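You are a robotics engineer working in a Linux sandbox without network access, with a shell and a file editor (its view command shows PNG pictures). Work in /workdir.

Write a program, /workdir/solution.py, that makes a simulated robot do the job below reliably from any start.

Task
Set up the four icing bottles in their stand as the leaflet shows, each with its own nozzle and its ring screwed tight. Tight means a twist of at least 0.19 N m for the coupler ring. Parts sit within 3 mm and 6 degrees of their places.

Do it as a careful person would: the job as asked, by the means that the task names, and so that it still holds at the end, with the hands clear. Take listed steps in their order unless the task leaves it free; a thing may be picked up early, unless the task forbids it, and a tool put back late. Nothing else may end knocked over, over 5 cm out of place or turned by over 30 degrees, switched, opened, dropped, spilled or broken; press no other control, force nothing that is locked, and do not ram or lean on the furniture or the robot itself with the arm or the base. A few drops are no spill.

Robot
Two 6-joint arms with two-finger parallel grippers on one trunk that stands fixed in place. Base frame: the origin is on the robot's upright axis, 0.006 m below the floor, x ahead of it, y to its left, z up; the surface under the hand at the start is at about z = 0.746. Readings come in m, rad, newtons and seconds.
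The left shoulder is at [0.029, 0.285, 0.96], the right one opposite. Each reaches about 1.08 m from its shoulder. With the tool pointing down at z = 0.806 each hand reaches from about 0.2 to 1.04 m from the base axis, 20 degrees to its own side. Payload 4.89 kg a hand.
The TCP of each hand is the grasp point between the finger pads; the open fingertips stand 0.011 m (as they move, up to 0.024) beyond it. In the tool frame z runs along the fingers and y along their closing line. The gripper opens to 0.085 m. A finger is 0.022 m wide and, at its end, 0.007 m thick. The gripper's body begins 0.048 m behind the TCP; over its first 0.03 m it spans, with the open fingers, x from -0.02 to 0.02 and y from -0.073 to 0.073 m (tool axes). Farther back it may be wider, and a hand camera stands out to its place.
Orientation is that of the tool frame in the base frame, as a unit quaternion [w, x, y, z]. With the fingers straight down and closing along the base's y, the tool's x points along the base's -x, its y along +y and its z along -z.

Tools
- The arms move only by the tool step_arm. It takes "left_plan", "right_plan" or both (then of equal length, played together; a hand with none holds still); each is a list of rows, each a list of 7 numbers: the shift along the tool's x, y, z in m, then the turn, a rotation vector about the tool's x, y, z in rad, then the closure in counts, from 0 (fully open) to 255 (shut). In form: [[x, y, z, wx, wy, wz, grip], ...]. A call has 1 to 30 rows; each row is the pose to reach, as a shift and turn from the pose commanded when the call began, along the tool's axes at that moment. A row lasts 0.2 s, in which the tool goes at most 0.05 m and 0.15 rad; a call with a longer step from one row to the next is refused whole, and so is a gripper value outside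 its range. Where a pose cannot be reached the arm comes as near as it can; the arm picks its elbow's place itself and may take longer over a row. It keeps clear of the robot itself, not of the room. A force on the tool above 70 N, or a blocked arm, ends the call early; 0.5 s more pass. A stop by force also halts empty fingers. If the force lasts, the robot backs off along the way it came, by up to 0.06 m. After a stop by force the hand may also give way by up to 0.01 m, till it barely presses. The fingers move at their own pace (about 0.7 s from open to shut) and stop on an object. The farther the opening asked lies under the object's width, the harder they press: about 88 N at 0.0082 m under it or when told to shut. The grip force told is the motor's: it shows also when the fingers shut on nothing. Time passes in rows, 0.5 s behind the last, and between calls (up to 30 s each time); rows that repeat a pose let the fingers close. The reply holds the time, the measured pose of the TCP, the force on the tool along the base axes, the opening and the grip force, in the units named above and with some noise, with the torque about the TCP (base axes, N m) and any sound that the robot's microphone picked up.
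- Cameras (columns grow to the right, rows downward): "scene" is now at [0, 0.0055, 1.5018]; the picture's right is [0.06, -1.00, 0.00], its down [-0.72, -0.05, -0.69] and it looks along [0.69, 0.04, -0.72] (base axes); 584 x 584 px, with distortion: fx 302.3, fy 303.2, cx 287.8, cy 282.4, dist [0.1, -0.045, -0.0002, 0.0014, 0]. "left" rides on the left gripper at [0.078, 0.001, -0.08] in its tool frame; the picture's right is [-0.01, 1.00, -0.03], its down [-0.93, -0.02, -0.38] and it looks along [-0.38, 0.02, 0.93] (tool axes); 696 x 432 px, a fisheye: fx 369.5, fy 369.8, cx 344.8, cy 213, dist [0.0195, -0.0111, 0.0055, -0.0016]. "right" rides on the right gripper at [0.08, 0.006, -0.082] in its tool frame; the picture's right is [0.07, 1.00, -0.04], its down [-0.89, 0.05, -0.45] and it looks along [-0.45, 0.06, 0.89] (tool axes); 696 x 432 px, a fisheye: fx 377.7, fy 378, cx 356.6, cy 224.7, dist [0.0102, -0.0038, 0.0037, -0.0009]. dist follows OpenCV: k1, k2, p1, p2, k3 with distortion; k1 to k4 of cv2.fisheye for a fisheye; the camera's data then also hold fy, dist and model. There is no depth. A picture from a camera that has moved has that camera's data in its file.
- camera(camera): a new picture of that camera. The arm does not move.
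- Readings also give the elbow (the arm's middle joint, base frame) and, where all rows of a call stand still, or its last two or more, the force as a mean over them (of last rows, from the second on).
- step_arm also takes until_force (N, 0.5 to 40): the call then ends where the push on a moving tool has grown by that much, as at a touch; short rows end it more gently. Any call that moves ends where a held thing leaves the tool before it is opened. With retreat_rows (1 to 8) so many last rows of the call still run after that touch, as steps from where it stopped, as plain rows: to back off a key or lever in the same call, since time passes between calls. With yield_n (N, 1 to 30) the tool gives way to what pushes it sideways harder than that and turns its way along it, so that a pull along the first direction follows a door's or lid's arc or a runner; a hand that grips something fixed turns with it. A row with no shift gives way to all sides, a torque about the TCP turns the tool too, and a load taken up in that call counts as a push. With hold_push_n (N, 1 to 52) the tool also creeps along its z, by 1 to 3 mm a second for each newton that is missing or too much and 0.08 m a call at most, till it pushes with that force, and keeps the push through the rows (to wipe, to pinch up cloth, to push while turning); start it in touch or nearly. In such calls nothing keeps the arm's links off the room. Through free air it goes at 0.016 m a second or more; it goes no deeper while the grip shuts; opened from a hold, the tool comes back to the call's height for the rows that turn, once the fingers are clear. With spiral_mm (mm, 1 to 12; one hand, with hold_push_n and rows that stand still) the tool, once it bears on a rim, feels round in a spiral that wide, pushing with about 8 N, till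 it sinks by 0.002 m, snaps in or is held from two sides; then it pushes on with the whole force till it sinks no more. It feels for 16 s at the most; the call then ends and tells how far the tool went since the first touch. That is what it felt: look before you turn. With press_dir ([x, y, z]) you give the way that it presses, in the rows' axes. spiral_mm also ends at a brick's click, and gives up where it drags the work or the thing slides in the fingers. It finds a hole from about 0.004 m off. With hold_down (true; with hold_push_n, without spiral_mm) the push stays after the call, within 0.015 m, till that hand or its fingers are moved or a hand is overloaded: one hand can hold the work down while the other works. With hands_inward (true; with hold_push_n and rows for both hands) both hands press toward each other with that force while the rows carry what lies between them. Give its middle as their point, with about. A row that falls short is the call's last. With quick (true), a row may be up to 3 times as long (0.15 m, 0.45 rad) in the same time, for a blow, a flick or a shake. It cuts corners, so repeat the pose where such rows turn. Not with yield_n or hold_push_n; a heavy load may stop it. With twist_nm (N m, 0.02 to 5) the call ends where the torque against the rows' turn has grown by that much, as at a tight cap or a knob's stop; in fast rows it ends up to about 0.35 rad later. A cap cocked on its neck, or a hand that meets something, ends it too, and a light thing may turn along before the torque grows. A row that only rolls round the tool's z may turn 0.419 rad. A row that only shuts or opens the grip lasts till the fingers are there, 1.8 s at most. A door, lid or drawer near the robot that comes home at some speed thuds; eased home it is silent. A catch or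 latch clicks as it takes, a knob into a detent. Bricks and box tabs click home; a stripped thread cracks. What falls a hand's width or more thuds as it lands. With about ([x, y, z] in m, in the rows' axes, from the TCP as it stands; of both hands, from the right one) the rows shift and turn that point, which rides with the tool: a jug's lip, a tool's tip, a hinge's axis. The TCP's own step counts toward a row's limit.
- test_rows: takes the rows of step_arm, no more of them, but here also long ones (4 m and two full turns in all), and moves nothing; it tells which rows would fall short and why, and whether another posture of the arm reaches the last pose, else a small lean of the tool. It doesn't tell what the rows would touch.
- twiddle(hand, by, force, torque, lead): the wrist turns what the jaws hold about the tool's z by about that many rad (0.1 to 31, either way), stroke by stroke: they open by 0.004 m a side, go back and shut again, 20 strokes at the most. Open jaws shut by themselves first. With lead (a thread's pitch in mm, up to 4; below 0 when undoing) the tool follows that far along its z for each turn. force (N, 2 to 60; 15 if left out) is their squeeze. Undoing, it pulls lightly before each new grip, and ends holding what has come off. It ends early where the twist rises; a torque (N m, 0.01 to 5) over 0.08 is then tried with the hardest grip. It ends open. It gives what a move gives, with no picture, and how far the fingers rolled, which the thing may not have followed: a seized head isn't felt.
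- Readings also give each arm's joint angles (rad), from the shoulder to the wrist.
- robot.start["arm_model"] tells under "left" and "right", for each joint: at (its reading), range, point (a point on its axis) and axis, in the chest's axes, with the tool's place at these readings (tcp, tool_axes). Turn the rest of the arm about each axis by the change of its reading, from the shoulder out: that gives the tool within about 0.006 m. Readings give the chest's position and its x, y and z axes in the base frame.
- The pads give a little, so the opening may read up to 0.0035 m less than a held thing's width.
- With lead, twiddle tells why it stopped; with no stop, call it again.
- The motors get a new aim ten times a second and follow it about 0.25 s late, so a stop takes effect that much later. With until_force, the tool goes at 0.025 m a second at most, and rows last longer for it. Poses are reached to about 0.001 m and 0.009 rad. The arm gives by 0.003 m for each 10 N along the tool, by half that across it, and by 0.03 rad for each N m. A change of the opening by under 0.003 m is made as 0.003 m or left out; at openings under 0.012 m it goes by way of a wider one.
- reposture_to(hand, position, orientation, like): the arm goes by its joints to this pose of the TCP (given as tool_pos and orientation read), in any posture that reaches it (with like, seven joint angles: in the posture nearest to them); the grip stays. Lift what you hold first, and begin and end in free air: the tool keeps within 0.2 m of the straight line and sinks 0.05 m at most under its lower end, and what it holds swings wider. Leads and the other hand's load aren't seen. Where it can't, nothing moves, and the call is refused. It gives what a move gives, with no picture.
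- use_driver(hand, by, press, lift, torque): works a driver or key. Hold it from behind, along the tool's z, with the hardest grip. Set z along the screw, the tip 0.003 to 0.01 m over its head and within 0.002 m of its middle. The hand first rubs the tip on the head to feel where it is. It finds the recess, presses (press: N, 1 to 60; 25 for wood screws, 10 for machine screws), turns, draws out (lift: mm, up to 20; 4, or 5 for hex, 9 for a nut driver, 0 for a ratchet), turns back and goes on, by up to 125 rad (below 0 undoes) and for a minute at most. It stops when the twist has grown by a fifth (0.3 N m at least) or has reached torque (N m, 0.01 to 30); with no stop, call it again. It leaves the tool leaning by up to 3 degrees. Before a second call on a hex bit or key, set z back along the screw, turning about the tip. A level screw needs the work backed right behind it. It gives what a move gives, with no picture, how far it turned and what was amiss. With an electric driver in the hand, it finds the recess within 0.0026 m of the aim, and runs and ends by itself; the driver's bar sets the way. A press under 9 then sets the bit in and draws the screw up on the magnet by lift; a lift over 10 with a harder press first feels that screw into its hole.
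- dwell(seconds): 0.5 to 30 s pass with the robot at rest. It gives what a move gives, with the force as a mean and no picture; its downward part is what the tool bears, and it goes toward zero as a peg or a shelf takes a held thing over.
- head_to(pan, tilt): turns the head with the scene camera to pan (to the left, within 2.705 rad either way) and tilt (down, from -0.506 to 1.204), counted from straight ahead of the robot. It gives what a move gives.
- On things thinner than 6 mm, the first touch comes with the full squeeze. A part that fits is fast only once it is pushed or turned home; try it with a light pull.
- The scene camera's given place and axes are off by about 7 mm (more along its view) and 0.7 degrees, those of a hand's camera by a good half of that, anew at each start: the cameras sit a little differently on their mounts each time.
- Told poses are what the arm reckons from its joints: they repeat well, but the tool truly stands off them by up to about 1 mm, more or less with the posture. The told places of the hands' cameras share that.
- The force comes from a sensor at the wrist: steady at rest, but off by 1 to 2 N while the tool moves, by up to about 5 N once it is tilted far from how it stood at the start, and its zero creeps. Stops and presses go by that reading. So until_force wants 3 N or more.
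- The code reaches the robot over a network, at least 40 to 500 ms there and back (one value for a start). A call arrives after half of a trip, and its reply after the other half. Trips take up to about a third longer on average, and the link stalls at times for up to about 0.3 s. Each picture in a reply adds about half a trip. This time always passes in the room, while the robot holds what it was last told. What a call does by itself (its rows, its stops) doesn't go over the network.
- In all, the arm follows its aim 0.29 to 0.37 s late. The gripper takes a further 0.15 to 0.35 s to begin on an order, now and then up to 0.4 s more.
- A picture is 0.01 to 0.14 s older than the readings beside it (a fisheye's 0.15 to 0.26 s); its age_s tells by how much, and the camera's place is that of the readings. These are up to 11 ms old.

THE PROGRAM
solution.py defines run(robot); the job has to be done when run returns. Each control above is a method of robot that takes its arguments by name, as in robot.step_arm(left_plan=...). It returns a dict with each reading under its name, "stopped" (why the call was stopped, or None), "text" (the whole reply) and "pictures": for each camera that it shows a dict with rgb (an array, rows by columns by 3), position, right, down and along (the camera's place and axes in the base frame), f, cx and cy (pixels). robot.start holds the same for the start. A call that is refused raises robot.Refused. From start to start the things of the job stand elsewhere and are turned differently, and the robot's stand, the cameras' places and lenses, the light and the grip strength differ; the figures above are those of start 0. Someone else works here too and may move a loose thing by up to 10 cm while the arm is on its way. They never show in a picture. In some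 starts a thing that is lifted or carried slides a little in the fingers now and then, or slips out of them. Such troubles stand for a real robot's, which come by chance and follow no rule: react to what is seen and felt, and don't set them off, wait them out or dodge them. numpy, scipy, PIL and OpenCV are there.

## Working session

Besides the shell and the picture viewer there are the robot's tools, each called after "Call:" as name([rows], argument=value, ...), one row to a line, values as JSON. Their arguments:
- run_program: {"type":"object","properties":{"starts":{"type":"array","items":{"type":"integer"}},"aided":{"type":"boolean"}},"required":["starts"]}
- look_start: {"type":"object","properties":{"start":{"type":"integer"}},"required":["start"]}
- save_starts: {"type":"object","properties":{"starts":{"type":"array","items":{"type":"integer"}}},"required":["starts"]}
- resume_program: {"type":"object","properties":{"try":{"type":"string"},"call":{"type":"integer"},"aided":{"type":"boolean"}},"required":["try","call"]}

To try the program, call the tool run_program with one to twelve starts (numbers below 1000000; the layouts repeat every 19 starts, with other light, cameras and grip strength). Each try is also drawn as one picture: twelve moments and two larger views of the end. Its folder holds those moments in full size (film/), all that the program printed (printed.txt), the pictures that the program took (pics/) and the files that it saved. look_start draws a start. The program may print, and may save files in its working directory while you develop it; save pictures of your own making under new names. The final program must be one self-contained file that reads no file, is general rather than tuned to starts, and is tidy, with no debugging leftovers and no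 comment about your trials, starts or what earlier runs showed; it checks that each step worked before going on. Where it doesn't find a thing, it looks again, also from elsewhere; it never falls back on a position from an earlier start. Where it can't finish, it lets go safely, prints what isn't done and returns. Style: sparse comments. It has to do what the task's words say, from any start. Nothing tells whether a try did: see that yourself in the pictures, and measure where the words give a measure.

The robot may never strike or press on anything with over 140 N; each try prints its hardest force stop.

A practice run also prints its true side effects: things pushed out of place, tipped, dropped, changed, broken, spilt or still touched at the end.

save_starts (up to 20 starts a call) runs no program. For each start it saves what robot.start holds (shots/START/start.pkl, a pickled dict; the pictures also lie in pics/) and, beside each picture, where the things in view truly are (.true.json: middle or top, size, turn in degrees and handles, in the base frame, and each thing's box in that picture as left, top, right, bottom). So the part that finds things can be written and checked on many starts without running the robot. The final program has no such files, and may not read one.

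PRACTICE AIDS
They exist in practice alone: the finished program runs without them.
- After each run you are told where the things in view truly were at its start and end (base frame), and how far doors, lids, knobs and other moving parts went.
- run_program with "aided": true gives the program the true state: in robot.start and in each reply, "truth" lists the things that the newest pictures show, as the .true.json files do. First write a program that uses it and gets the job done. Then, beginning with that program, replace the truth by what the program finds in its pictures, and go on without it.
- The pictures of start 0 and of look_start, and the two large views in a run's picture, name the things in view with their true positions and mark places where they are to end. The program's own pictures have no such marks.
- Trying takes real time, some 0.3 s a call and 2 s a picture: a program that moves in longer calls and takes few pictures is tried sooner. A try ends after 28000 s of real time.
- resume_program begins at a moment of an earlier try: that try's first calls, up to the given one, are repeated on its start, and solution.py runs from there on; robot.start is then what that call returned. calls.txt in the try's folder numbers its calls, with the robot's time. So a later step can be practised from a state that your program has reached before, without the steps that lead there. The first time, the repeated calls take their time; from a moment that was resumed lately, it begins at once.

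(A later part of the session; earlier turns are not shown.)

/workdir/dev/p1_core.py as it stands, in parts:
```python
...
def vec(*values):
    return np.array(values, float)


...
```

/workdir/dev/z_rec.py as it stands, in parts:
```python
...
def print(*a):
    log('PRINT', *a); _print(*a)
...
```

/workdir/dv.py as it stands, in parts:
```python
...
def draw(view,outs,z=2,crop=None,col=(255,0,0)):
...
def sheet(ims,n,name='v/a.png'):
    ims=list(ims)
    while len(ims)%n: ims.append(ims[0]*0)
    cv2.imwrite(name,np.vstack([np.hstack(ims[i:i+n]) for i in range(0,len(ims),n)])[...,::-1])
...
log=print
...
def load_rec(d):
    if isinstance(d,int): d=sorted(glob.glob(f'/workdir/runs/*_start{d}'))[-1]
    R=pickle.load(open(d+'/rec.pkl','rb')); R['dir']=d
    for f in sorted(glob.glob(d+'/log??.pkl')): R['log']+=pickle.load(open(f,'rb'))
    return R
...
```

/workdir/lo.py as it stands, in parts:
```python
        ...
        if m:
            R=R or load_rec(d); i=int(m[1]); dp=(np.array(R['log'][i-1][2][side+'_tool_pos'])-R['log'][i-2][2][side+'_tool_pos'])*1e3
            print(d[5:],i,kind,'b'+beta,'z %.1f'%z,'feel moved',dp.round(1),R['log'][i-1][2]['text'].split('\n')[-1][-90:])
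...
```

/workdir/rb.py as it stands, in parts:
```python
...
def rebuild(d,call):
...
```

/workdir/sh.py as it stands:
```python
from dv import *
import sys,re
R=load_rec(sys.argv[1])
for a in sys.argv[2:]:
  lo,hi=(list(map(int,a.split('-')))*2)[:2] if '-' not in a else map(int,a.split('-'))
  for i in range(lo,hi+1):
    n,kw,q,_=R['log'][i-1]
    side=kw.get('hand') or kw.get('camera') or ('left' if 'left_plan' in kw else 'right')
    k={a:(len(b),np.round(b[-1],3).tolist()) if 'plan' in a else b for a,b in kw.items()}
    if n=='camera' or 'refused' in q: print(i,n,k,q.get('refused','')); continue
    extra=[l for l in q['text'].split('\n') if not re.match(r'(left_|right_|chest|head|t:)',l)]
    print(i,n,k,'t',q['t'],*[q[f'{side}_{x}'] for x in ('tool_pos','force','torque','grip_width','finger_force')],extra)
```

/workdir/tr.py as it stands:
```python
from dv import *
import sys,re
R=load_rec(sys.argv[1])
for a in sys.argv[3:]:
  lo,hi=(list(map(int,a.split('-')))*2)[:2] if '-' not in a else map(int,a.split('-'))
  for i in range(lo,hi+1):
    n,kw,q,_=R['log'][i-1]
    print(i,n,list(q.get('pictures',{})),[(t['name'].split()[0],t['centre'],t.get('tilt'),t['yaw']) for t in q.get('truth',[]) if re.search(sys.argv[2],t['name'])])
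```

Call:
run_program(starts=[130,132,133,134,135,136,137,138,140,141,143,147], aided=true)

```text
start 130: the program ran to its end; ended at 1777 s after 503 calls; force stops 0; side effects: none; picture: runs/021_start130/film.png
truly, at the start (base frame, m): bottle stand middle [0.575, -0.053, 0.761], turned 29.0 degrees; blue icing bottle middle [0.766, 0.258, 0.805], turned -13.0 degrees; green icing bottle middle [0.608, 0.396, 0.805], turned 0.0 degrees; pink icing bottle middle [0.617, 0.317, 0.805], turned 10.0 degrees; yellow icing bottle middle [0.719, 0.418, 0.805], turned 17.0 degrees; round icing nozzle middle [0.836, -0.374, 0.766], turned 70.0 degrees; star icing nozzle middle [0.684, -0.257, 0.775], turned 38.0 degrees; petal icing nozzle middle [0.829, -0.263, 0.767], turned 29.0 degrees; drop icing nozzle middle [0.751, -0.42, 0.763], turned -163.0 degrees; coupler ring middle [0.492, -0.313, 0.749], turned -164.0 degrees; coupler ring middle [0.542, -0.268, 0.763], turned -52.0 degrees; coupler ring middle [0.577, -0.448, 0.763], turned -8.0 degrees; coupler ring middle [0.674, -0.441, 0.76], turned -97.0 degrees; nozzle pan middle [0.712, -0.33, 0.753], turned -82.0 degrees
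truly, at the end (base frame, m): bottle stand middle [0.575, -0.053, 0.761], turned 29.0 degrees; blue icing bottle middle [0.477, -0.093, 0.813], turned -64.0 degrees; green icing bottle middle [0.538, -0.059, 0.813], turned -64.0 degrees; pink icing bottle middle [0.599, -0.025, 0.813], turned -64.0 degrees; yellow icing bottle middle [0.66, 0.009, 0.813], turned 116.0 degrees; round icing nozzle middle [0.477, -0.093, 0.884], turned 87.0 degrees; star icing nozzle middle [0.538, -0.059, 0.883], turned 59.0 degrees; petal icing nozzle middle [0.599, -0.025, 0.885], turned 42.0 degrees; drop icing nozzle middle [0.661, 0.009, 0.881], turned 139.0 degrees; coupler ring middle [0.66, 0.009, 0.859], turned -142.0 degrees; coupler ring middle [0.538, -0.059, 0.859], turned -35.0 degrees; coupler ring middle [0.477, -0.093, 0.859], turned 32.0 degrees; coupler ring middle [0.599, -0.025, 0.859], turned -72.0 degrees; sprinkles jar middle [0.563, -0.733, 0.776], turned -89.0 degrees; bottle pan middle [0.73, 0.34, 0.748], turned -106.0 degrees; candle box middle [0.471, -0.901, 0.781], turned 2.0 degrees
Trying again: the green bottle slipped out of the fingers.
Trying again: the red nozzle slipped out of the fingers.
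Trying again: the red nozzle lies badly in the fingers.
All four bottles are set up.

start 132: the program ran to its end; ended at 692 s after 253 calls; force stops 0; side effects: none; picture: runs/021_start132/film.png
truly, at the start (base frame, m): bottle stand middle [0.695, 0.076, 0.75], turned 170.0 degrees; blue icing bottle middle [0.809, 0.413, 0.794], turned -148.0 degrees; green icing bottle middle [0.501, 0.311, 0.79], turned 96.0 degrees; pink icing bottle middle [0.871, 0.447, 0.794], turned -18.0 degrees; yellow icing bottle middle [0.745, 0.396, 0.794], turned 122.0 degrees; round icing nozzle middle [0.806, -0.32, 0.748], turned -3.0 degrees; star icing nozzle middle [0.824, -0.287, 0.764], turned -107.0 degrees; petal icing nozzle middle [0.746, -0.214, 0.766], turned 16.0 degrees; drop icing nozzle middle [0.921, -0.281, 0.752], turned 71.0 degrees; coupler ring middle [0.571, -0.318, 0.738], turned 161.0 degrees; coupler ring middle [0.682, -0.142, 0.752], turned -21.0 degrees; coupler ring middle [0.62, -0.165, 0.752], turned 147.0 degrees; coupler ring middle [0.675, -0.361, 0.75], turned -82.0 degrees; bottle pan middle [0.783, 0.366, 0.737], turned -86.0 degrees; nozzle pan middle [0.777, -0.247, 0.742], turned -85.0 degrees
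truly, at the end (base frame, m): bottle stand middle [0.695, 0.076, 0.75], turned 170.0 degrees; blue icing bottle middle [0.797, 0.046, 0.802], turned 171.0 degrees; green icing bottle middle [0.727, 0.057, 0.802], turned 81.0 degrees; pink icing bottle middle [0.662, 0.068, 0.804], turned -100.0 degrees; yellow icing bottle middle [0.613, 0.077, 0.812], turned 81.0 degrees; round icing nozzle middle [0.806, -0.32, 0.748], turned -3.0 degrees; star icing nozzle middle [0.824, -0.287, 0.764], turned -107.0 degrees; petal icing nozzle middle [0.746, -0.214, 0.766], turned 16.0 degrees; drop icing nozzle middle [0.921, -0.281, 0.752], turned 71.0 degrees; coupler ring middle [0.571, -0.318, 0.738], turned 161.0 degrees; coupler ring middle [0.682, -0.142, 0.752], turned -21.0 degrees; coupler ring middle [0.62, -0.165, 0.752], turned 147.0 degrees; coupler ring middle [0.675, -0.361, 0.75], turned -82.0 degrees; sprinkles jar middle [0.634, -0.718, 0.765], turned -99.0 degrees; candle box middle [0.545, -0.906, 0.77], turned 99.0 degrees
Trying again: the yellow bottle slipped out of the fingers.
Stopping: the yellow bottle is nowhere to be seen.
Not done: the yellow bottle is not in its place; the silver nozzle is not in its place; the gold nozzle is not in its place; the black nozzle is not in its place; the red nozzle is not in its place; the ring of the blue bottle is not tight; the ring of the green bottle is not tight; the ring of the pink bottle is not tight; the ring of the yellow bottle is not tight.

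start 133: the program ran to its end; ended at 1196 s after 362 calls; force stops 0; side effects: none; picture: runs/021_start133/film.png
truly, at the start (base frame, m): bottle stand middle [0.489, -0.035, 0.766], turned -175.0 degrees; blue icing bottle middle [0.58, 0.332, 0.81], turned -76.0 degrees; green icing bottle middle [0.538, 0.391, 0.81], turned -150.0 degrees; pink icing bottle middle [0.729, 0.389, 0.81], turned 75.0 degrees; yellow icing bottle middle [0.749, 0.272, 0.81], turned 98.0 degrees; round icing nozzle middle [0.538, -0.168, 0.767], turned -40.0 degrees; star icing nozzle middle [0.664, -0.171, 0.78], turned 157.0 degrees; petal icing nozzle middle [0.684, -0.246, 0.782], turned 176.0 degrees; drop icing nozzle middle [0.757, -0.36, 0.768], turned -145.0 degrees; coupler ring middle [0.513, -0.213, 0.768], turned -108.0 degrees; coupler ring middle [0.498, -0.349, 0.754], turned -82.0 degrees; coupler ring middle [0.603, -0.371, 0.758], turned -98.0 degrees; coupler ring middle [0.59, -0.301, 0.768], turned 13.0 degrees; nozzle pan middle [0.678, -0.276, 0.757], turned -79.0 degrees; bottle pan middle [0.663, 0.345, 0.753], turned -82.0 degrees; sprinkles jar middle [0.562, -0.749, 0.78], turned -99.0 degrees
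truly, at the end (base frame, m): bottle stand middle [0.489, -0.035, 0.766], turned -175.0 degrees; blue icing bottle middle [0.595, -0.039, 0.818], turned -88.0 degrees; green icing bottle middle [0.525, -0.045, 0.818], turned -179.0 degrees; pink icing bottle middle [0.455, -0.051, 0.818], turned 1.0 degrees; yellow icing bottle middle [0.386, -0.057, 0.818], turned 91.0 degrees; round icing nozzle middle [0.595, -0.04, 0.889], turned -28.0 degrees; star icing nozzle middle [0.525, -0.045, 0.888], turned 158.0 degrees; petal icing nozzle middle [0.455, -0.051, 0.89], turned 173.0 degrees; drop icing nozzle middle [0.386, -0.057, 0.886], turned -123.0 degrees; coupler ring middle [0.595, -0.039, 0.864], turned -96.0 degrees; coupler ring middle [0.455, -0.051, 0.864], turned -31.0 degrees; coupler ring middle [0.386, -0.057, 0.864], turned -59.0 degrees; coupler ring middle [0.525, -0.045, 0.864], turned 38.0 degrees; sprinkles jar middle [0.562, -0.749, 0.78], turned -99.0 degrees; bottle pan middle [0.663, 0.345, 0.753], turned -82.0 degrees; candle box middle [0.532, -0.884, 0.758], turned -88.0 degrees
All four bottles are set up.

start 134: the program ran to its end; ended at 1180 s after 354 calls; force stops 0; side effects: none; picture: runs/021_start134/film.png
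truly, at the start (base frame, m): bottle stand middle [0.673, 0.167, 0.763], turned 139.0 degrees; blue icing bottle middle [0.662, 0.457, 0.807], turned 32.0 degrees; green icing bottle middle [0.477, 0.331, 0.803], turned 119.0 degrees; pink icing bottle middle [0.672, 0.374, 0.807], turned -160.0 degrees; yellow icing bottle middle [0.732, 0.484, 0.807], turned 134.0 degrees; round icing nozzle middle [0.969, -0.18, 0.768], turned 38.0 degrees; star icing nozzle middle [0.962, -0.024, 0.767], turned -12.0 degrees; petal icing nozzle middle [0.88, -0.174, 0.779], turned -170.0 degrees; drop icing nozzle middle [0.881, 0.018, 0.761], turned -111.0 degrees; coupler ring middle [0.794, -0.251, 0.762], turned -91.0 degrees; coupler ring middle [0.762, -0.133, 0.765], turned 92.0 degrees; coupler ring middle [0.715, -0.068, 0.765], turned 30.0 degrees; coupler ring middle [0.625, -0.165, 0.751], turned -3.0 degrees; nozzle pan middle [0.836, -0.139, 0.754], turned -81.0 degrees; bottle pan middle [0.703, 0.468, 0.75], turned -81.0 degrees
truly, at the end (base frame, m): bottle stand middle [0.672, 0.166, 0.763], turned 139.0 degrees; blue icing bottle middle [0.743, 0.088, 0.815], turned -45.0 degrees; green icing bottle middle [0.69, 0.134, 0.815], turned 135.0 degrees; pink icing bottle middle [0.637, 0.18, 0.815], turned 136.0 degrees; yellow icing bottle middle [0.584, 0.226, 0.815], turned 136.0 degrees; round icing nozzle middle [0.743, 0.088, 0.886], turned 57.0 degrees; star icing nozzle middle [0.69, 0.134, 0.885], turned -17.0 degrees; petal icing nozzle middle [0.637, 0.179, 0.887], turned -137.0 degrees; drop icing nozzle middle [0.584, 0.226, 0.883], turned -87.0 degrees; coupler ring middle [0.743, 0.088, 0.861], turned -74.0 degrees; coupler ring middle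 [0.69, 0.134, 0.861], turned 77.0 degrees; coupler ring middle [0.637, 0.18, 0.861], turned 45.0 degrees; coupler ring middle [0.584, 0.226, 0.861], turned 23.0 degrees; bottle pan middle [0.703, 0.468, 0.75], turned -81.0 degrees
All four bottles are set up.

start 135: the program ran to its end; ended at 1223 s after 367 calls; force stops 0; side effects: none; picture: runs/021_start135/film.png
truly, at the start (base frame, m): bottle stand middle [0.575, -0.025, 0.755], turned -70.0 degrees; blue icing bottle middle [0.727, 0.238, 0.799], turned 169.0 degrees; green icing bottle middle [0.561, 0.213, 0.795], turned -118.0 degrees; pink icing bottle middle [0.883, 0.348, 0.799], turned -56.0 degrees; yellow icing bottle middle [0.846, 0.213, 0.799], turned 127.0 degrees; round icing nozzle middle [0.796, -0.429, 0.747], turned 142.0 degrees; star icing nozzle middle [0.639, -0.445, 0.753], turned 0.0 degrees; petal icing nozzle middle [0.722, -0.442, 0.748], turned 34.0 degrees; drop icing nozzle middle [0.796, -0.355, 0.757], turned 98.0 degrees; coupler ring middle [0.559, -0.451, 0.753], turned -168.0 degrees; coupler ring middle [0.54, -0.326, 0.757], turned 3.0 degrees; coupler ring middle [0.542, -0.261, 0.757], turned 82.0 degrees; coupler ring middle [0.474, -0.335, 0.743], turned -164.0 degrees; nozzle pan middle [0.687, -0.354, 0.747], turned -92.0 degrees; bottle pan middle [0.789, 0.267, 0.742], turned -84.0 degrees
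truly, at the end (base frame, m): bottle stand middle [0.574, -0.024, 0.755], turned -69.0 degrees; blue icing bottle middle [0.548, 0.079, 0.807], turned 107.0 degrees; green icing bottle middle [0.573, 0.014, 0.807], turned -162.0 degrees; pink icing bottle middle [0.598, -0.052, 0.807], turned -73.0 degrees; yellow icing bottle middle [0.623, -0.117, 0.807], turned 107.0 degrees; round icing nozzle middle [0.548, 0.079, 0.878], turned -133.0 degrees; star icing nozzle middle [0.573, 0.014, 0.877], turned 135.0 degrees; petal icing nozzle middle [0.598, -0.052, 0.879], turned -135.0 degrees; drop icing nozzle middle [0.623, -0.117, 0.875], turned 117.0 degrees; coupler ring middle [0.573, 0.014, 0.853], turned -135.0 degrees; coupler ring middle [0.598, -0.052, 0.853], turned 30.0 degrees; coupler ring middle [0.548, 0.079, 0.853], turned 107.0 degrees; coupler ring middle [0.623, -0.117, 0.853], turned -142.0 degrees; sprinkles jar middle [0.534, -0.852, 0.77], turned -49.0 degrees; nozzle pan middle [0.687, -0.354, 0.747], turned -92.0 degrees
All four bottles are set up.

start 136: the program ran to its end; ended at 1249 s after 355 calls; force stops 0; side effects: none; picture: runs/021_start136/film.png
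truly, at the start (base frame, m): bottle stand middle [0.5, 0.084, 0.768], turned 87.0 degrees; blue icing bottle middle [0.771, 0.482, 0.812], turned -177.0 degrees; green icing bottle middle [0.654, 0.508, 0.812], turned 67.0 degrees; pink icing bottle middle [0.667, 0.393, 0.812], turned 5.0 degrees; yellow icing bottle middle [0.833, 0.423, 0.812], turned 10.0 degrees; round icing nozzle middle [0.699, -0.127, 0.769], turned 46.0 degrees; star icing nozzle middle [0.8, -0.297, 0.761], turned 88.0 degrees; petal icing nozzle middle [0.781, -0.345, 0.761], turned -52.0 degrees; drop icing nozzle middle [0.804, -0.13, 0.758], turned -146.0 degrees; coupler ring middle [0.646, -0.281, 0.77], turned -27.0 degrees; coupler ring middle [0.556, -0.315, 0.76], turned 150.0 degrees; coupler ring middle [0.58, -0.206, 0.77], turned -102.0 degrees; coupler ring middle [0.485, -0.235, 0.756], turned 22.0 degrees; nozzle pan middle [0.687, -0.256, 0.76], turned -100.0 degrees; sprinkles jar middle [0.574, -0.668, 0.783], turned -89.0 degrees; bottle pan middle [0.74, 0.416, 0.755], turned -94.0 degrees
truly, at the end (base frame, m): bottle stand middle [0.501, 0.084, 0.768], turned 87.0 degrees; blue icing bottle middle [0.482, -0.02, 0.82], turned 174.0 degrees; green icing bottle middle [0.486, 0.05, 0.82], turned -96.0 degrees; pink icing bottle middle [0.489, 0.12, 0.82], turned -6.0 degrees; yellow icing bottle middle [0.493, 0.19, 0.82], turned -6.0 degrees; round icing nozzle middle [0.482, -0.02, 0.891], turned 35.0 degrees; star icing nozzle middle [0.486, 0.05, 0.89], turned 4.0 degrees; petal icing nozzle middle [0.489, 0.12, 0.892], turned 129.0 degrees; drop icing nozzle middle [0.493, 0.19, 0.888], turned 155.0 degrees; coupler ring middle [0.486, 0.05, 0.867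], turned 2.0 degrees; coupler ring middle [0.493, 0.19, 0.867], turned -167.0 degrees; coupler ring middle [0.482, -0.02, 0.867], turned -83.0 degrees; coupler ring middle [0.489, 0.12, 0.867], turned 55.0 degrees; sprinkles jar middle [0.574, -0.668, 0.783], turned -89.0 degrees; candle box middle [0.428, -0.815, 0.769], turned -139.0 degrees; sugar pearl jar middle [0.53, -0.84, 0.783], turned -82.0 degrees
All four bottles are set up.

start 137: the program ran to its end; ended at 1364 s after 436 calls; force stops 0; side effects: none; picture: runs/021_start137/film.png
truly, at the start (base frame, m): bottle stand middle [0.662, 0.19, 0.761], turned 6.0 degrees; blue icing bottle middle [0.624, 0.428, 0.805], turned 100.0 degrees; green icing bottle middle [0.525, 0.39, 0.801], turned 7.0 degrees; pink icing bottle middle [0.845, 0.495, 0.805], turned 141.0 degrees; yellow icing bottle middle [0.777, 0.583, 0.805], turned 102.0 degrees; round icing nozzle middle [0.948, -0.173, 0.758], turned 29.0 degrees; star icing nozzle middle [0.737, -0.052, 0.775], turned -4.0 degrees; petal icing nozzle middle [0.856, -0.246, 0.777], turned 176.0 degrees; drop icing nozzle middle [0.878, -0.137, 0.773], turned 120.0 degrees; coupler ring middle [0.628, -0.103, 0.756], turned 11.0 degrees; coupler ring middle [0.785, -0.144, 0.763], turned -51.0 degrees; coupler ring middle [0.703, -0.13, 0.763], turned -137.0 degrees; coupler ring middle [0.661, -0.227, 0.749], turned -35.0 degrees; bottle pan middle [0.724, 0.511, 0.748], turned -73.0 degrees; nozzle pan middle [0.832, -0.129, 0.753], turned -62.0 degrees
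truly, at the end (base frame, m): bottle stand middle [0.662, 0.19, 0.761], turned 6.0 degrees; blue icing bottle middle [0.556, 0.191, 0.813], turned 93.0 degrees; green icing bottle middle [0.626, 0.199, 0.813], turned 3.0 degrees; pink icing bottle middle [0.695, 0.206, 0.813], turned 93.0 degrees; yellow icing bottle middle [0.765, 0.214, 0.813], turned -176.0 degrees; round icing nozzle middle [0.556, 0.19, 0.884], turned 112.0 degrees; star icing nozzle middle [0.626, 0.199, 0.883], turned 15.0 degrees; petal icing nozzle middle [0.695, 0.206, 0.885], turned -154.0 degrees; drop icing nozzle middle [0.765, 0.214, 0.881], turned 111.0 degrees; coupler ring middle [0.765, 0.214, 0.859], turned 35.0 degrees; coupler ring middle [0.626, 0.199, 0.859], turned -68.0 degrees; coupler ring middle [0.695, 0.206, 0.859], turned -105.0 degrees; coupler ring middle [0.556, 0.191, 0.859], turned -2.0 degrees; bottle pan middle [0.724, 0.511, 0.748], turned -73.0 degrees
Trying again: the blue bottle slipped out of the fingers.
Trying again: the silver nozzle lies badly in the fingers.
All four bottles are set up.

start 138: the program ran to its end; ended at 1161 s after 352 calls; force stops 0; side effects: none; picture: runs/021_start138/film.png
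truly, at the start (base frame, m): bottle stand middle [0.519, 0.07, 0.762], turned -67.0 degrees; blue icing bottle middle [0.567, 0.463, 0.806], turned 152.0 degrees; green icing bottle middle [0.699, 0.379, 0.806], turned -3.0 degrees; pink icing bottle middle [0.641, 0.414, 0.806], turned 48.0 degrees; yellow icing bottle middle [0.538, 0.402, 0.806], turned 154.0 degrees; round icing nozzle middle [0.661, -0.139, 0.777], turned 144.0 degrees; star icing nozzle middle [0.747, -0.145, 0.766], turned 23.0 degrees; petal icing nozzle middle [0.692, -0.19, 0.778], turned 6.0 degrees; drop icing nozzle middle [0.6, -0.165, 0.774], turned 48.0 degrees; coupler ring middle [0.578, -0.359, 0.759], turned 107.0 degrees; coupler ring middle [0.42, -0.223, 0.75], turned 10.0 degrees; coupler ring middle [0.547, -0.292, 0.764], turned 75.0 degrees; coupler ring middle [0.456, -0.322, 0.75], turned -43.0 degrees; nozzle pan middle [0.648, -0.239, 0.754], turned -73.0 degrees; bottle pan middle [0.628, 0.387, 0.749], turned -96.0 degrees; leaflet middle [0.936, 0.066, 0.875], turned -90.0 degrees
truly, at the end (base frame, m): bottle stand middle [0.519, 0.07, 0.762], turned -67.0 degrees; blue icing bottle middle [0.49, 0.172, 0.814], turned 110.0 degrees; green icing bottle middle [0.517, 0.107, 0.814], turned -71.0 degrees; pink icing bottle middle [0.544, 0.043, 0.814], turned 20.0 degrees; yellow icing bottle middle [0.571, -0.022, 0.814], turned 109.0 degrees; round icing nozzle middle [0.49, 0.172, 0.885], turned 164.0 degrees; star icing nozzle middle [0.518, 0.107, 0.884], turned 21.0 degrees; petal icing nozzle middle [0.544, 0.043, 0.886], turned 16.0 degrees; drop icing nozzle middle [0.571, -0.022, 0.882], turned 47.0 degrees; coupler ring middle [0.571, -0.022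, 0.86], turned 138.0 degrees; coupler ring middle [0.49, 0.172, 0.86], turned 45.0 degrees; coupler ring middle [0.517, 0.107, 0.86], turned 104.0 degrees; coupler ring middle [0.544, 0.043, 0.86], turned -18.0 degrees; bottle pan middle [0.628, 0.387, 0.749], turned -96.0 degrees; sprinkles jar middle [0.532, -0.767, 0.777], turned -114.0 degrees; candle box middle [0.418, -0.867, 0.754], turned -100.0 degrees
All four bottles are set up.

start 140: the program ran to its end; ended at 1299 s after 385 calls; force stops 0; side effects: none; picture: runs/021_start140/film.png
truly, at the start (base frame, m): bottle stand middle [0.619, 0.081, 0.761], turned 8.0 degrees; blue icing bottle middle [0.848, 0.3, 0.805], turned -102.0 degrees; green icing bottle middle [0.577, 0.485, 0.801], turned -8.0 degrees; pink icing bottle middle [0.738, 0.375, 0.805], turned -139.0 degrees; yellow icing bottle middle [0.438, 0.329, 0.801], turned 66.0 degrees; round icing nozzle middle [0.679, -0.15, 0.776], turned -151.0 degrees; star icing nozzle middle [0.8, -0.201, 0.765], turned 99.0 degrees; petal icing nozzle middle [0.756, -0.108, 0.75], turned 164.0 degrees; drop icing nozzle middle [0.663, -0.347, 0.763], turned 96.0 degrees; coupler ring middle [0.476, -0.118, 0.749], turned 138.0 degrees; coupler ring middle [0.477, -0.212, 0.749], turned -100.0 degrees; coupler ring middle [0.553, -0.189, 0.763], turned 87.0 degrees; coupler ring middle [0.536, -0.315, 0.761], turned -176.0 degrees; nozzle pan middle [0.661, -0.261, 0.752], turned -96.0 degrees; bottle pan middle [0.756, 0.389, 0.748], turned -100.0 degrees
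truly, at the end (base frame, m): bottle stand middle [0.619, 0.081, 0.761], turned 8.0 degrees; blue icing bottle middle [0.513, 0.079, 0.813], turned -85.0 degrees; green icing bottle middle [0.583, 0.089, 0.813], turned -84.0 degrees; pink icing bottle middle [0.652, 0.099, 0.813], turned -175.0 degrees; yellow icing bottle middle [0.721, 0.109, 0.813], turned 5.0 degrees; round icing nozzle middle [0.513, 0.079, 0.884], turned -159.0 degrees; star icing nozzle middle [0.583, 0.089, 0.883], turned 105.0 degrees; petal icing nozzle middle [0.652, 0.099, 0.885], turned -4.0 degrees; drop icing nozzle middle [0.721, 0.109, 0.881], turned 116.0 degrees; coupler ring middle [0.513, 0.079, 0.859], turned 153.0 degrees; coupler ring middle [0.721, 0.109, 0.859], turned -76.0 degrees; coupler ring middle [0.583, 0.089, 0.859], turned 111.0 degrees; coupler ring middle [0.652, 0.099, 0.859], turned -135.0 degrees; sprinkles jar middle [0.464, -0.714, 0.775], turned -90.0 degrees; label feeder middle [0.601, -0.727, 0.778], turned -91.0 degrees; sugar pearl jar middle [0.502, -0.847, 0.775], turned -145.0 degrees
Trying again: the pink bottle slipped out of the fingers.
All four bottles are set up.

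start 141: the program ran to its end; ended at 1303 s after 405 calls; force stops 0; side effects: none; picture: runs/021_start141/film.png
truly, at the start (base frame, m): bottle stand middle [0.575, 0.07, 0.768], turned -69.0 degrees; blue icing bottle middle [0.813, 0.369, 0.812], turned 164.0 degrees; green icing bottle middle [0.485, 0.282, 0.808], turned -74.0 degrees; pink icing bottle middle [0.677, 0.364, 0.812], turned -16.0 degrees; yellow icing bottle middle [0.593, 0.408, 0.812], turned -130.0 degrees; round icing nozzle middle [0.812, -0.091, 0.769], turned 99.0 degrees; star icing nozzle middle [0.807, -0.329, 0.761], turned -170.0 degrees; petal icing nozzle middle [0.739, -0.11, 0.77], turned 176.0 degrees; drop icing nozzle middle [0.807, -0.258, 0.78], turned 5.0 degrees; coupler ring middle [0.711, -0.315, 0.77], turned -85.0 degrees; coupler ring middle [0.598, -0.295, 0.756], turned 175.0 degrees; coupler ring middle [0.621, -0.223, 0.77], turned -97.0 degrees; coupler ring middle [0.672, -0.175, 0.77], turned -112.0 degrees; bottle pan middle [0.678, 0.409, 0.755], turned -79.0 degrees; nozzle pan middle [0.778, -0.249, 0.76], turned -77.0 degrees
truly, at the end (base frame, m): bottle stand middle [0.575, 0.07, 0.768], turned -69.0 degrees; blue icing bottle middle [0.549, 0.173, 0.82], turned 108.0 degrees; green icing bottle middle [0.574, 0.108, 0.82], turned -72.0 degrees; pink icing bottle middle [0.599, 0.042, 0.82], turned 17.0 degrees; yellow icing bottle middle [0.625, -0.023, 0.82], turned -162.0 degrees; round icing nozzle middle [0.549, 0.173, 0.891], turned 107.0 degrees; star icing nozzle middle [0.574, 0.108, 0.89], turned 140.0 degrees; petal icing nozzle middle [0.6, 0.042, 0.892], turned -175.0 degrees; drop icing nozzle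 middle [0.624, -0.023, 0.888], turned 18.0 degrees; coupler ring middle [0.625, -0.023, 0.867], turned -96.0 degrees; coupler ring middle [0.599, 0.042, 0.867], turned -162.0 degrees; coupler ring middle [0.549, 0.173, 0.867], turned -52.0 degrees; coupler ring middle [0.574, 0.108, 0.867], turned -105.0 degrees; bottle pan middle [0.678, 0.409, 0.755], turned -79.0 degrees
Trying again: the pink bottle slipped out of the fingers.
All four bottles are set up.

start 143: the program ran to its end; ended at 1175 s after 351 calls; force stops 0; side effects: none; picture: runs/021_start143/film.png
truly, at the start (base frame, m): bottle stand middle [0.687, 0.107, 0.769], turned -9.0 degrees; blue icing bottle middle [0.689, 0.407, 0.813], turned -68.0 degrees; green icing bottle middle [0.871, 0.499, 0.813], turned -67.0 degrees; pink icing bottle middle [0.715, 0.463, 0.813], turned -121.0 degrees; yellow icing bottle middle [0.543, 0.298, 0.809], turned 78.0 degrees; round icing nozzle middle [0.896, -0.144, 0.784], turned 156.0 degrees; star icing nozzle middle [0.842, -0.224, 0.783], turned -35.0 degrees; petal icing nozzle middle [0.795, -0.332, 0.767], turned -177.0 degrees; drop icing nozzle middle [0.925, -0.188, 0.771], turned 157.0 degrees; coupler ring middle [0.725, -0.24, 0.771], turned -13.0 degrees; coupler ring middle [0.694, -0.14, 0.771], turned -88.0 degrees; coupler ring middle [0.655, -0.229, 0.771], turned -115.0 degrees; coupler ring middle [0.732, -0.312, 0.761], turned 131.0 degrees; nozzle pan middle [0.81, -0.237, 0.761], turned -93.0 degrees
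truly, at the end (base frame, m): bottle stand middle [0.687, 0.107, 0.769], turned -9.0 degrees; blue icing bottle middle [0.585, 0.136, 0.821], turned -102.0 degrees; green icing bottle middle [0.654, 0.125, 0.821], turned -12.0 degrees; pink icing bottle middle [0.723, 0.115, 0.821], turned -102.0 degrees; yellow icing bottle middle [0.793, 0.105, 0.821], turned 79.0 degrees; round icing nozzle middle [0.585, 0.135, 0.892], turned 164.0 degrees; star icing nozzle middle [0.654, 0.126, 0.891], turned -4.0 degrees; petal icing nozzle middle [0.723, 0.114, 0.893], turned 19.0 degrees; drop icing nozzle middle [0.793, 0.105, 0.889], turned 177.0 degrees; coupler ring middle [0.654, 0.125, 0.868], turned 23.0 degrees; coupler ring middle [0.723, 0.115, 0.868], turned -75.0 degrees; coupler ring middle [0.585, 0.136, 0.868], turned -77.0 degrees; coupler ring middle [0.793, 0.105, 0.868], turned -174.0 degrees; bottle pan middle [0.751, 0.438, 0.756], turned -86.0 degrees
All four bottles are set up.

start 147: the program ran to its end; ended at 1210 s after 370 calls; force stops 0; side effects: none; picture: runs/021_start147/film.png
truly, at the start (base frame, m): bottle stand middle [0.681, -0.008, 0.755], turned -5.0 degrees; blue icing bottle middle [0.744, 0.247, 0.799], turned 105.0 degrees; green icing bottle middle [0.595, 0.332, 0.799], turned 170.0 degrees; pink icing bottle middle [0.624, 0.426, 0.799], turned 171.0 degrees; yellow icing bottle middle [0.814, 0.245, 0.799], turned 20.0 degrees; round icing nozzle middle [0.721, -0.323, 0.77], turned 83.0 degrees; star icing nozzle middle [0.826, -0.403, 0.754], turned -176.0 degrees; petal icing nozzle middle [0.756, -0.208, 0.771], turned 54.0 degrees; drop icing nozzle middle [0.872, -0.276, 0.757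], turned 153.0 degrees; coupler ring middle [0.631, -0.299, 0.757], turned -170.0 degrees; coupler ring middle [0.682, -0.404, 0.747], turned 99.0 degrees; coupler ring middle [0.539, -0.331, 0.743], turned -169.0 degrees; coupler ring middle [0.587, -0.199, 0.743], turned -56.0 degrees; nozzle pan middle [0.74, -0.317, 0.747], turned -84.0 degrees; bottle pan middle [0.713, 0.327, 0.742], turned -117.0 degrees; sprinkles jar middle [0.665, -0.772, 0.77], turned -70.0 degrees
truly, at the end (base frame, m): bottle stand middle [0.681, -0.008, 0.755], turned -5.0 degrees; blue icing bottle middle [0.578, 0.013, 0.807], turned 82.0 degrees; green icing bottle middle [0.648, 0.008, 0.807], turned 82.0 degrees; pink icing bottle middle [0.717, 0.002, 0.807], turned -98.0 degrees; yellow icing bottle middle [0.787, -0.004, 0.807], turned -8.0 degrees; round icing nozzle middle [0.578, 0.013, 0.878], turned 84.0 degrees; star icing nozzle middle [0.648, 0.008, 0.877], turned -28.0 degrees; petal icing nozzle middle [0.717, 0.002, 0.879], turned 85.0 degrees; drop icing nozzle middle [0.787, -0.004, 0.875], turned 106.0 degrees; coupler ring middle [0.648, 0.008, 0.854], turned -179.0 degrees; coupler ring middle [0.787, -0.004, 0.854], turned 125.0 degrees; coupler ring middle [0.578, 0.013, 0.854], turned -143.0 degrees; coupler ring middle [0.717, 0.002, 0.854], turned -49.0 degrees; bottle pan middle [0.713, 0.327, 0.742], turned -117.0 degrees; sprinkles jar middle [0.665, -0.772, 0.77], turned -70.0 degrees
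Trying again: the black nozzle is no longer where it was.
All four bottles are set up.
```

```bash
cd /workdir && cp solution.py v/good021.py; sed -n '/PLAN the yellow/,$p' runs/021_start132/log.txt | cut -c1-220 | head -30; python3 sh.py runs/021_start132 98-112 | cut -c1-220;  python3 tr.py runs/021_start132 'yellow|pink' 108-114 | cut -c1-250
```

```text
[109] PLAN the yellow bottle left cost 1.0 beta -0 open 0.055 tilt 0
[111] confirm [ 0.3821 -0.2018 -0.0248] 0.319 0.865
[113] descended [-0.4856  0.2766  0.165 ] None [-0.1 -0.5  0.7]
[115] gripped 0.041 17.5 [-0.2 -0.3  1.5]
[117] TEXT stopped in row 19 (left hand): the held thing left the tool; the commanded pose is now the measured one
[118] PRINT Trying again: the yellow bottle slipped out of the fingers.
[125] find stand (array([ 0., -0.,  0.]), array([0.5957, 0.6055, 0.6087])) (array([ 0., -0.,  0.]), array([0.5957, 0.6055, 0.6087]))
[131] inspect [-5.6 -0.6  2.1] 17.863 0.277
[141] survey 4 views
[160] survey 8 views
[176] survey 7 views
[192] survey 8 views
[208] survey 7 views
[224] survey 8 views
[238] survey 6 views
[252] survey 7 views
[252] PRINT Stopping: the yellow bottle is nowhere to be seen.
[253] PRINT Not done: the yellow bottle is not in its place; the silver nozzle is not in its place; the gold nozzle is not in its place; the black nozzle is not in its place; the red nozzle is not in its place; the ring 
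[253] cpu 179 wall 817
98 step_arm {'left_plan': (3, [-0.0, -0.0, 0.03, -0.004, 0.001, 0.001, 90.303]), 'until_force': 5} t 267.4 [0.8714, 0.4428, 0.8149] [-0.7, -0.2, 0.2] [0.02, -0.1, 0.02] 0.0566 0.1 ["left joints allow a turn about the too
99 step_arm {'left_plan': (3, [-0.0, 0.0, 0.0, 0.004, -0.003, -0.002, 90.303]), 'until_force': 5} t 268.8 [0.8712, 0.4428, 0.8149] [-1.2, -0.6, -0.2] [0.07, -0.17, 0.01] 0.0566 0.1 ["left joints allow a turn about the to
100 step_arm {'left_plan': (2, [0.0, 0.0, 0.0, 0.0, 0.0, 0.0, 143.876])} t 270.5 [0.8713, 0.4427, 0.815] [-0.8, -0.4, 0.1] [0.0, -0.12, 0.01] 0.041 16.8 ["left joints allow a turn about the tool's z of: [4.189, -1.92]"]
101 step_arm {'left_plan': (6, [-0.008, 0.0, -0.028, -0.002, 0.003, -0.001, 143.876])} t 272.4 [0.8711, 0.4436, 0.8443] [-1.1, -0.4, -1.5] [0.06, -0.17, -0.02] 0.041 16.8 ["left joints allow a turn about the tool's z of:
102 step_arm {'left_plan': (27, [0.403, 0.091, -0.133, 0.367, 0.002, 1.378, 143.876])} t 278.8 [0.658, 0.0666, 0.8695] [-0.5, 0.6, -0.1] [-0.07, -0.02, -0.02] 0.041 17.0 ["left joints allow a turn about the tool's z of: 
103 camera {'camera': 'left'} 
104 step_arm {'left_plan': (3, [0.005, 0.001, 0.011, 0.002, -0.0, 0.006, 143.876]), 'until_force': 5} t 280.9 [0.6558, 0.0682, 0.8576] [-0.7, 0.7, 0.2] [-0.09, -0.05, -0.01] 0.041 17.5 ["left joints allow a turn about th
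105 step_arm {'left_plan': (3, [-0.0, -0.0, -0.0, -0.001, 0.0, -0.002, 143.876]), 'until_force': 5} t 282.2 [0.6558, 0.0681, 0.8578] [-0.4, 0.5, 0.1] [-0.05, -0.02, -0.01] 0.041 17.2 ["left joints allow a turn about the 
106 step_arm {'left_plan': (14, [0.01, -0.0, 0.04, -0.001, 0.0, -0.002, 143.876]), 'until_force': 4} t 285.4 [0.6564, 0.0678, 0.8232] [-0.5, 0.7, 1.5] [-0.11, -0.08, 0.01] 0.041 16.0 ["left joints allow a turn about the 
107 step_arm {'left_plan': (2, [0.0, 0.0, 0.0, 0.0, 0.0, 0.0, 96.364])} t 286.9 [0.6556, 0.0674, 0.8233] [-0.7, 1.1, 0.7] [-0.15, -0.08, -0.02] 0.053 0.0 ["left joints allow a turn about the tool's z of: [3.142, -2.793]"
108 step_arm {'left_plan': (9, [0.0, -0.0, -0.06, 0.0, 0.0, 0.0, 96.364])} t 289.4 [0.6406, 0.0704, 0.8807] [-0.8, 0.2, 0.8] [-0.02, -0.09, -0.02] 0.053 0.1 ["left joints allow a turn about the tool's z of: [3.142, -2.79
109 camera {'camera': 'left'} 
110 step_arm {'left_plan': (15, [-0.052, 0.337, 0.0, -0.096, 0.246, -0.735, 90.303])} t 294.2 [0.7443, 0.3952, 0.894] [-0.1, -0.6, 0.1] [0.08, -0.01, 0.0] 0.0566 0.0 ["left joints allow a turn about the tool's z of: [3.4
111 camera {'camera': 'left'} 
112 step_arm {'left_plan': (4, [-0.001, -0.001, 0.046, -0.0, -0.0, 0.016, 90.303]), 'until_force': 5} t 297.3 [0.7455, 0.3943, 0.8487] [-0.6, 0.1, 0.6] [-0.02, -0.09, 0.03] 0.0566 0.1 ["left joints allow a turn about the
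108 step_arm [] [('pink', [0.658, 0.068, 0.802], 0, -100.0), ('yellow', [0.745, 0.396, 0.794], 0, 122.0)]
109 camera ['left'] [('pink', [0.658, 0.068, 0.802], 0, -100.0), ('yellow', [0.745, 0.396, 0.794], 0, 122.0)]
110 step_arm [] [('pink', [0.658, 0.068, 0.802], 0, -100.0), ('yellow', [0.745, 0.396, 0.794], 0, 122.0)]
111 camera ['left'] [('pink', [0.658, 0.068, 0.802], 0, -100.0), ('yellow', [0.745, 0.396, 0.794], 0, 122.0)]
112 step_arm [] [('pink', [0.658, 0.068, 0.802], 0, -100.0), ('yellow', [0.745, 0.396, 0.794], 0, 122.0)]
113 step_arm [] [('pink', [0.658, 0.068, 0.802], 0, -100.0), ('yellow', [0.745, 0.396, 0.794], 0, 122.0)]
114 step_arm [] [('pink', [0.658, 0.068, 0.802], 0, -100.0), ('yellow', [0.745, 0.396, 0.794], 0, 122.0)]
```

```bash
cd /workdir && cat > sl.py <<'E'
# all slips: when and where
from dv import *
import sys,re
for d in sys.argv[1:]:
    try: L=open(d+'/log.txt').read().split('\n')
    except: continue
    R=None
    for i,l in enumerate(L):
        if 'PLAN' in l: plan=l
        if 'gripped' in l: g=int(re.match(r'\[(\d+)',l)[1]); gl=l
        if 'slipped out' in l:
            R=R or load_rec(d); k=int(re.match(r'\[(\d+)',l)[1])-1; side='left' if ' left ' in plan else 'right'
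            a,b=R['log'][g-1][2],R['log'][k-1][2]
            print(d[5:],k,plan[11:70],'F',a[side+'_finger_force'],'dt %.1f'%(b['t']-a['t']),'moved',np.subtract(b[side+'_tool_pos'],a[side+'_tool_pos']).round(3),[x for x in b['text'].split('\n') if 'heard' in x])
E
python3 sl.py runs/01[1-9]* runs/02*
```

```text
011_start13 91 he pink bottle True left cost 0.9 beta -0 open 0.055 tilt 0 F 13.5 dt 0.0 moved [0. 0. 0.] []
013_start112 151 the green bottle True left cost 0.8 beta -0 open 0.055 tilt F 27.2 dt 2.0 moved [ 0.001 -0.001  0.03 ] []
019_start99 113 the yellow bottle True left cost 1.8 beta 15 open 0.055 til F 44.9 dt 7.8 moved [-0.004 -0.223  0.052] []
020_start121 179 the red nozzle True left cost 3.9 beta -30 open 0.036 tilt  F 27.0 dt 1.7 moved [ 0.   -0.    0.03] []
020_start121 200 the red nozzle True left cost 3.9 beta -30 open 0.036 tilt  F 26.6 dt 4.1 moved [-0.     0.005  0.16 ] ['heard: thud']
020_start127 160 the black nozzle True right cost 3.2 beta -0 open 0.036 til F 28.5 dt 3.9 moved [-0.102  0.169  0.083] []
020_start130 189 the pink bottle True left cost 1.0 beta -0 open 0.055 tilt  F 18.0 dt 4.2 moved [-0.001 -0.015  0.084] []
021_start130 156 the green bottle left cost 1.4 beta 15 open 0.055 tilt 0 F 18.3 dt 8.1 moved [-0.075 -0.352  0.206] ['heard: thud']
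021_start130 266 the red nozzle right cost 3.5 beta 15 open 0.036 tilt 0 F 18.3 dt 4.9 moved [-0.035  0.216  0.097] []
021_start132 117 the yellow bottle left cost 1.0 beta -0 open 0.055 tilt 0 F 17.5 dt 7.0 moved [-0.155 -0.316  0.052] []
021_start137 67 he blue bottle left cost 0.8 beta -0 open 0.055 tilt 0 F 18.4 dt 5.2 moved [-0.068 -0.227  0.083] []
021_start140 92 he pink bottle left cost 0.8 beta -0 open 0.055 tilt 0 F 33.3 dt 1.8 moved [0.    0.    0.029] []
021_start141 100 he pink bottle left cost 1.0 beta -0 open 0.055 tilt 0 F 33.8 dt 3.7 moved [-0.001  0.     0.133] []
```

```bash
cd /workdir && python3 tr.py runs/021_start132 'yellow|pink' 125 141 | cut -c1-250; cat > t21.py <<'E'
from rb import *
R,f,j,w,views=rebuild('runs/021_start132',131)
vs=views(119,141); print(len(vs))
sheet([draw(v,[],z=2,crop=(vec(.613,.077,.812),110)) for v in vs],4)
E
python3 t21.py
```

```text
125 camera ['left'] [('pink', [0.662, 0.068, 0.804], 4, -100.0), ('yellow', [0.613, 0.077, 0.812], 34, 81.0)]
141 camera ['right'] [('pink', [0.662, 0.068, 0.804], 4, -100.0), ('yellow', [0.613, 0.077, 0.812], 34, 81.0)]Traceback (most recent call last):
  File "/workdir/t21.py", line 2, in <module>
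    R,f,j,w,views=rebuild('runs/021_start132',131)
                  ~~~~~~~^^^^^^^^^^^^^^^^^^^^^^^^^
  File "/workdir/rb.py", line 21, in rebuild
    if p.known and norm((p.pose.p-j.seat_of(p).p))<.012: p.seated=True
                                  ~~~~~~~~~^^^
  File "<string>", line 226, in seat_of
TypeError: unsupported operand type(s) for @: 'NoneType' and 'Pose'
```

View /workdir/v/a.png

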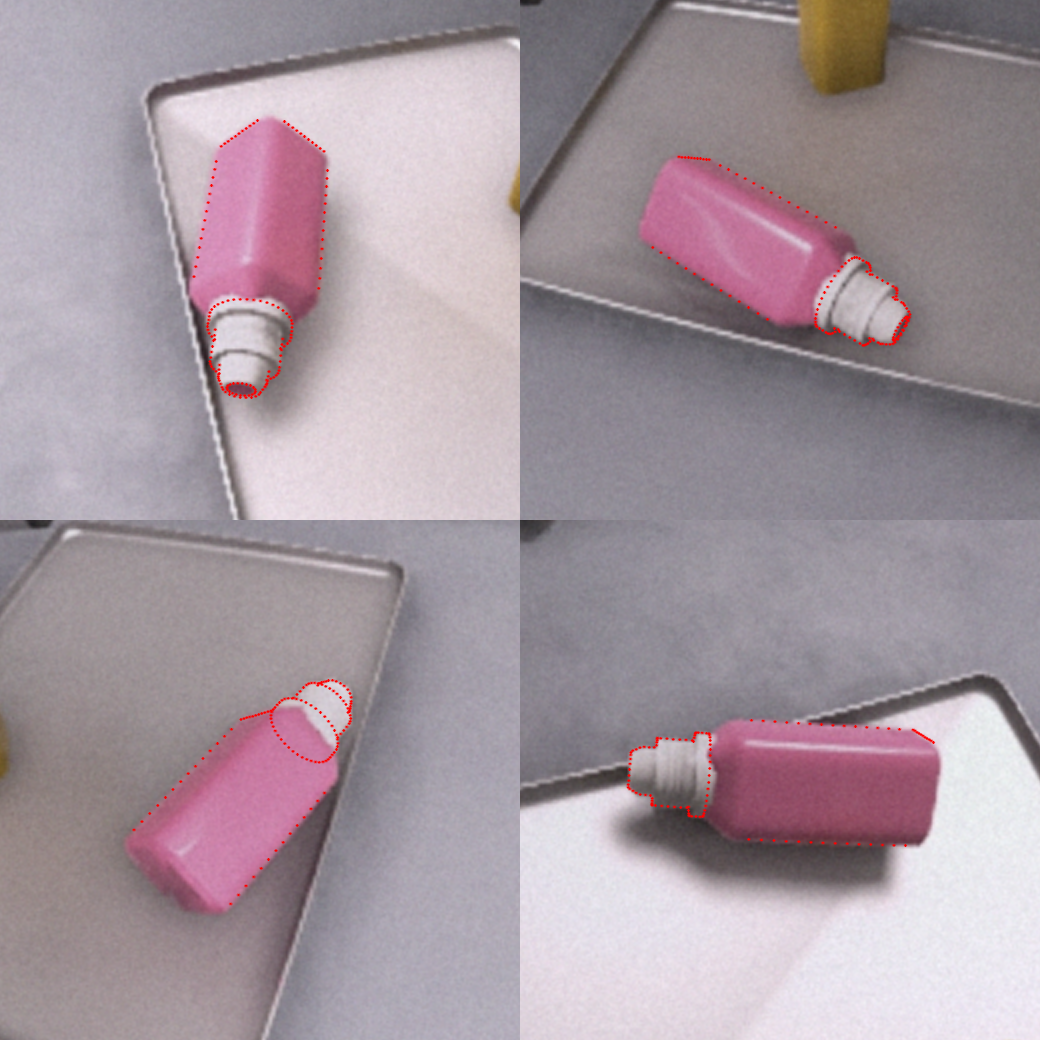

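```bash
cd /workdir && sed -i 's/if p.known and norm((p.pose.p-j.seat_of/if p.known and j.set_of(p)[0].pose and norm((p.pose.p-j.seat_of/' rb.py && sed -i 's/z=2,crop=(vec(.613,.077,.812),110)/z=1,crop=(vec(.613,.077,.812),130)/' t21.py && python3 t21.py
```

```text
10
```

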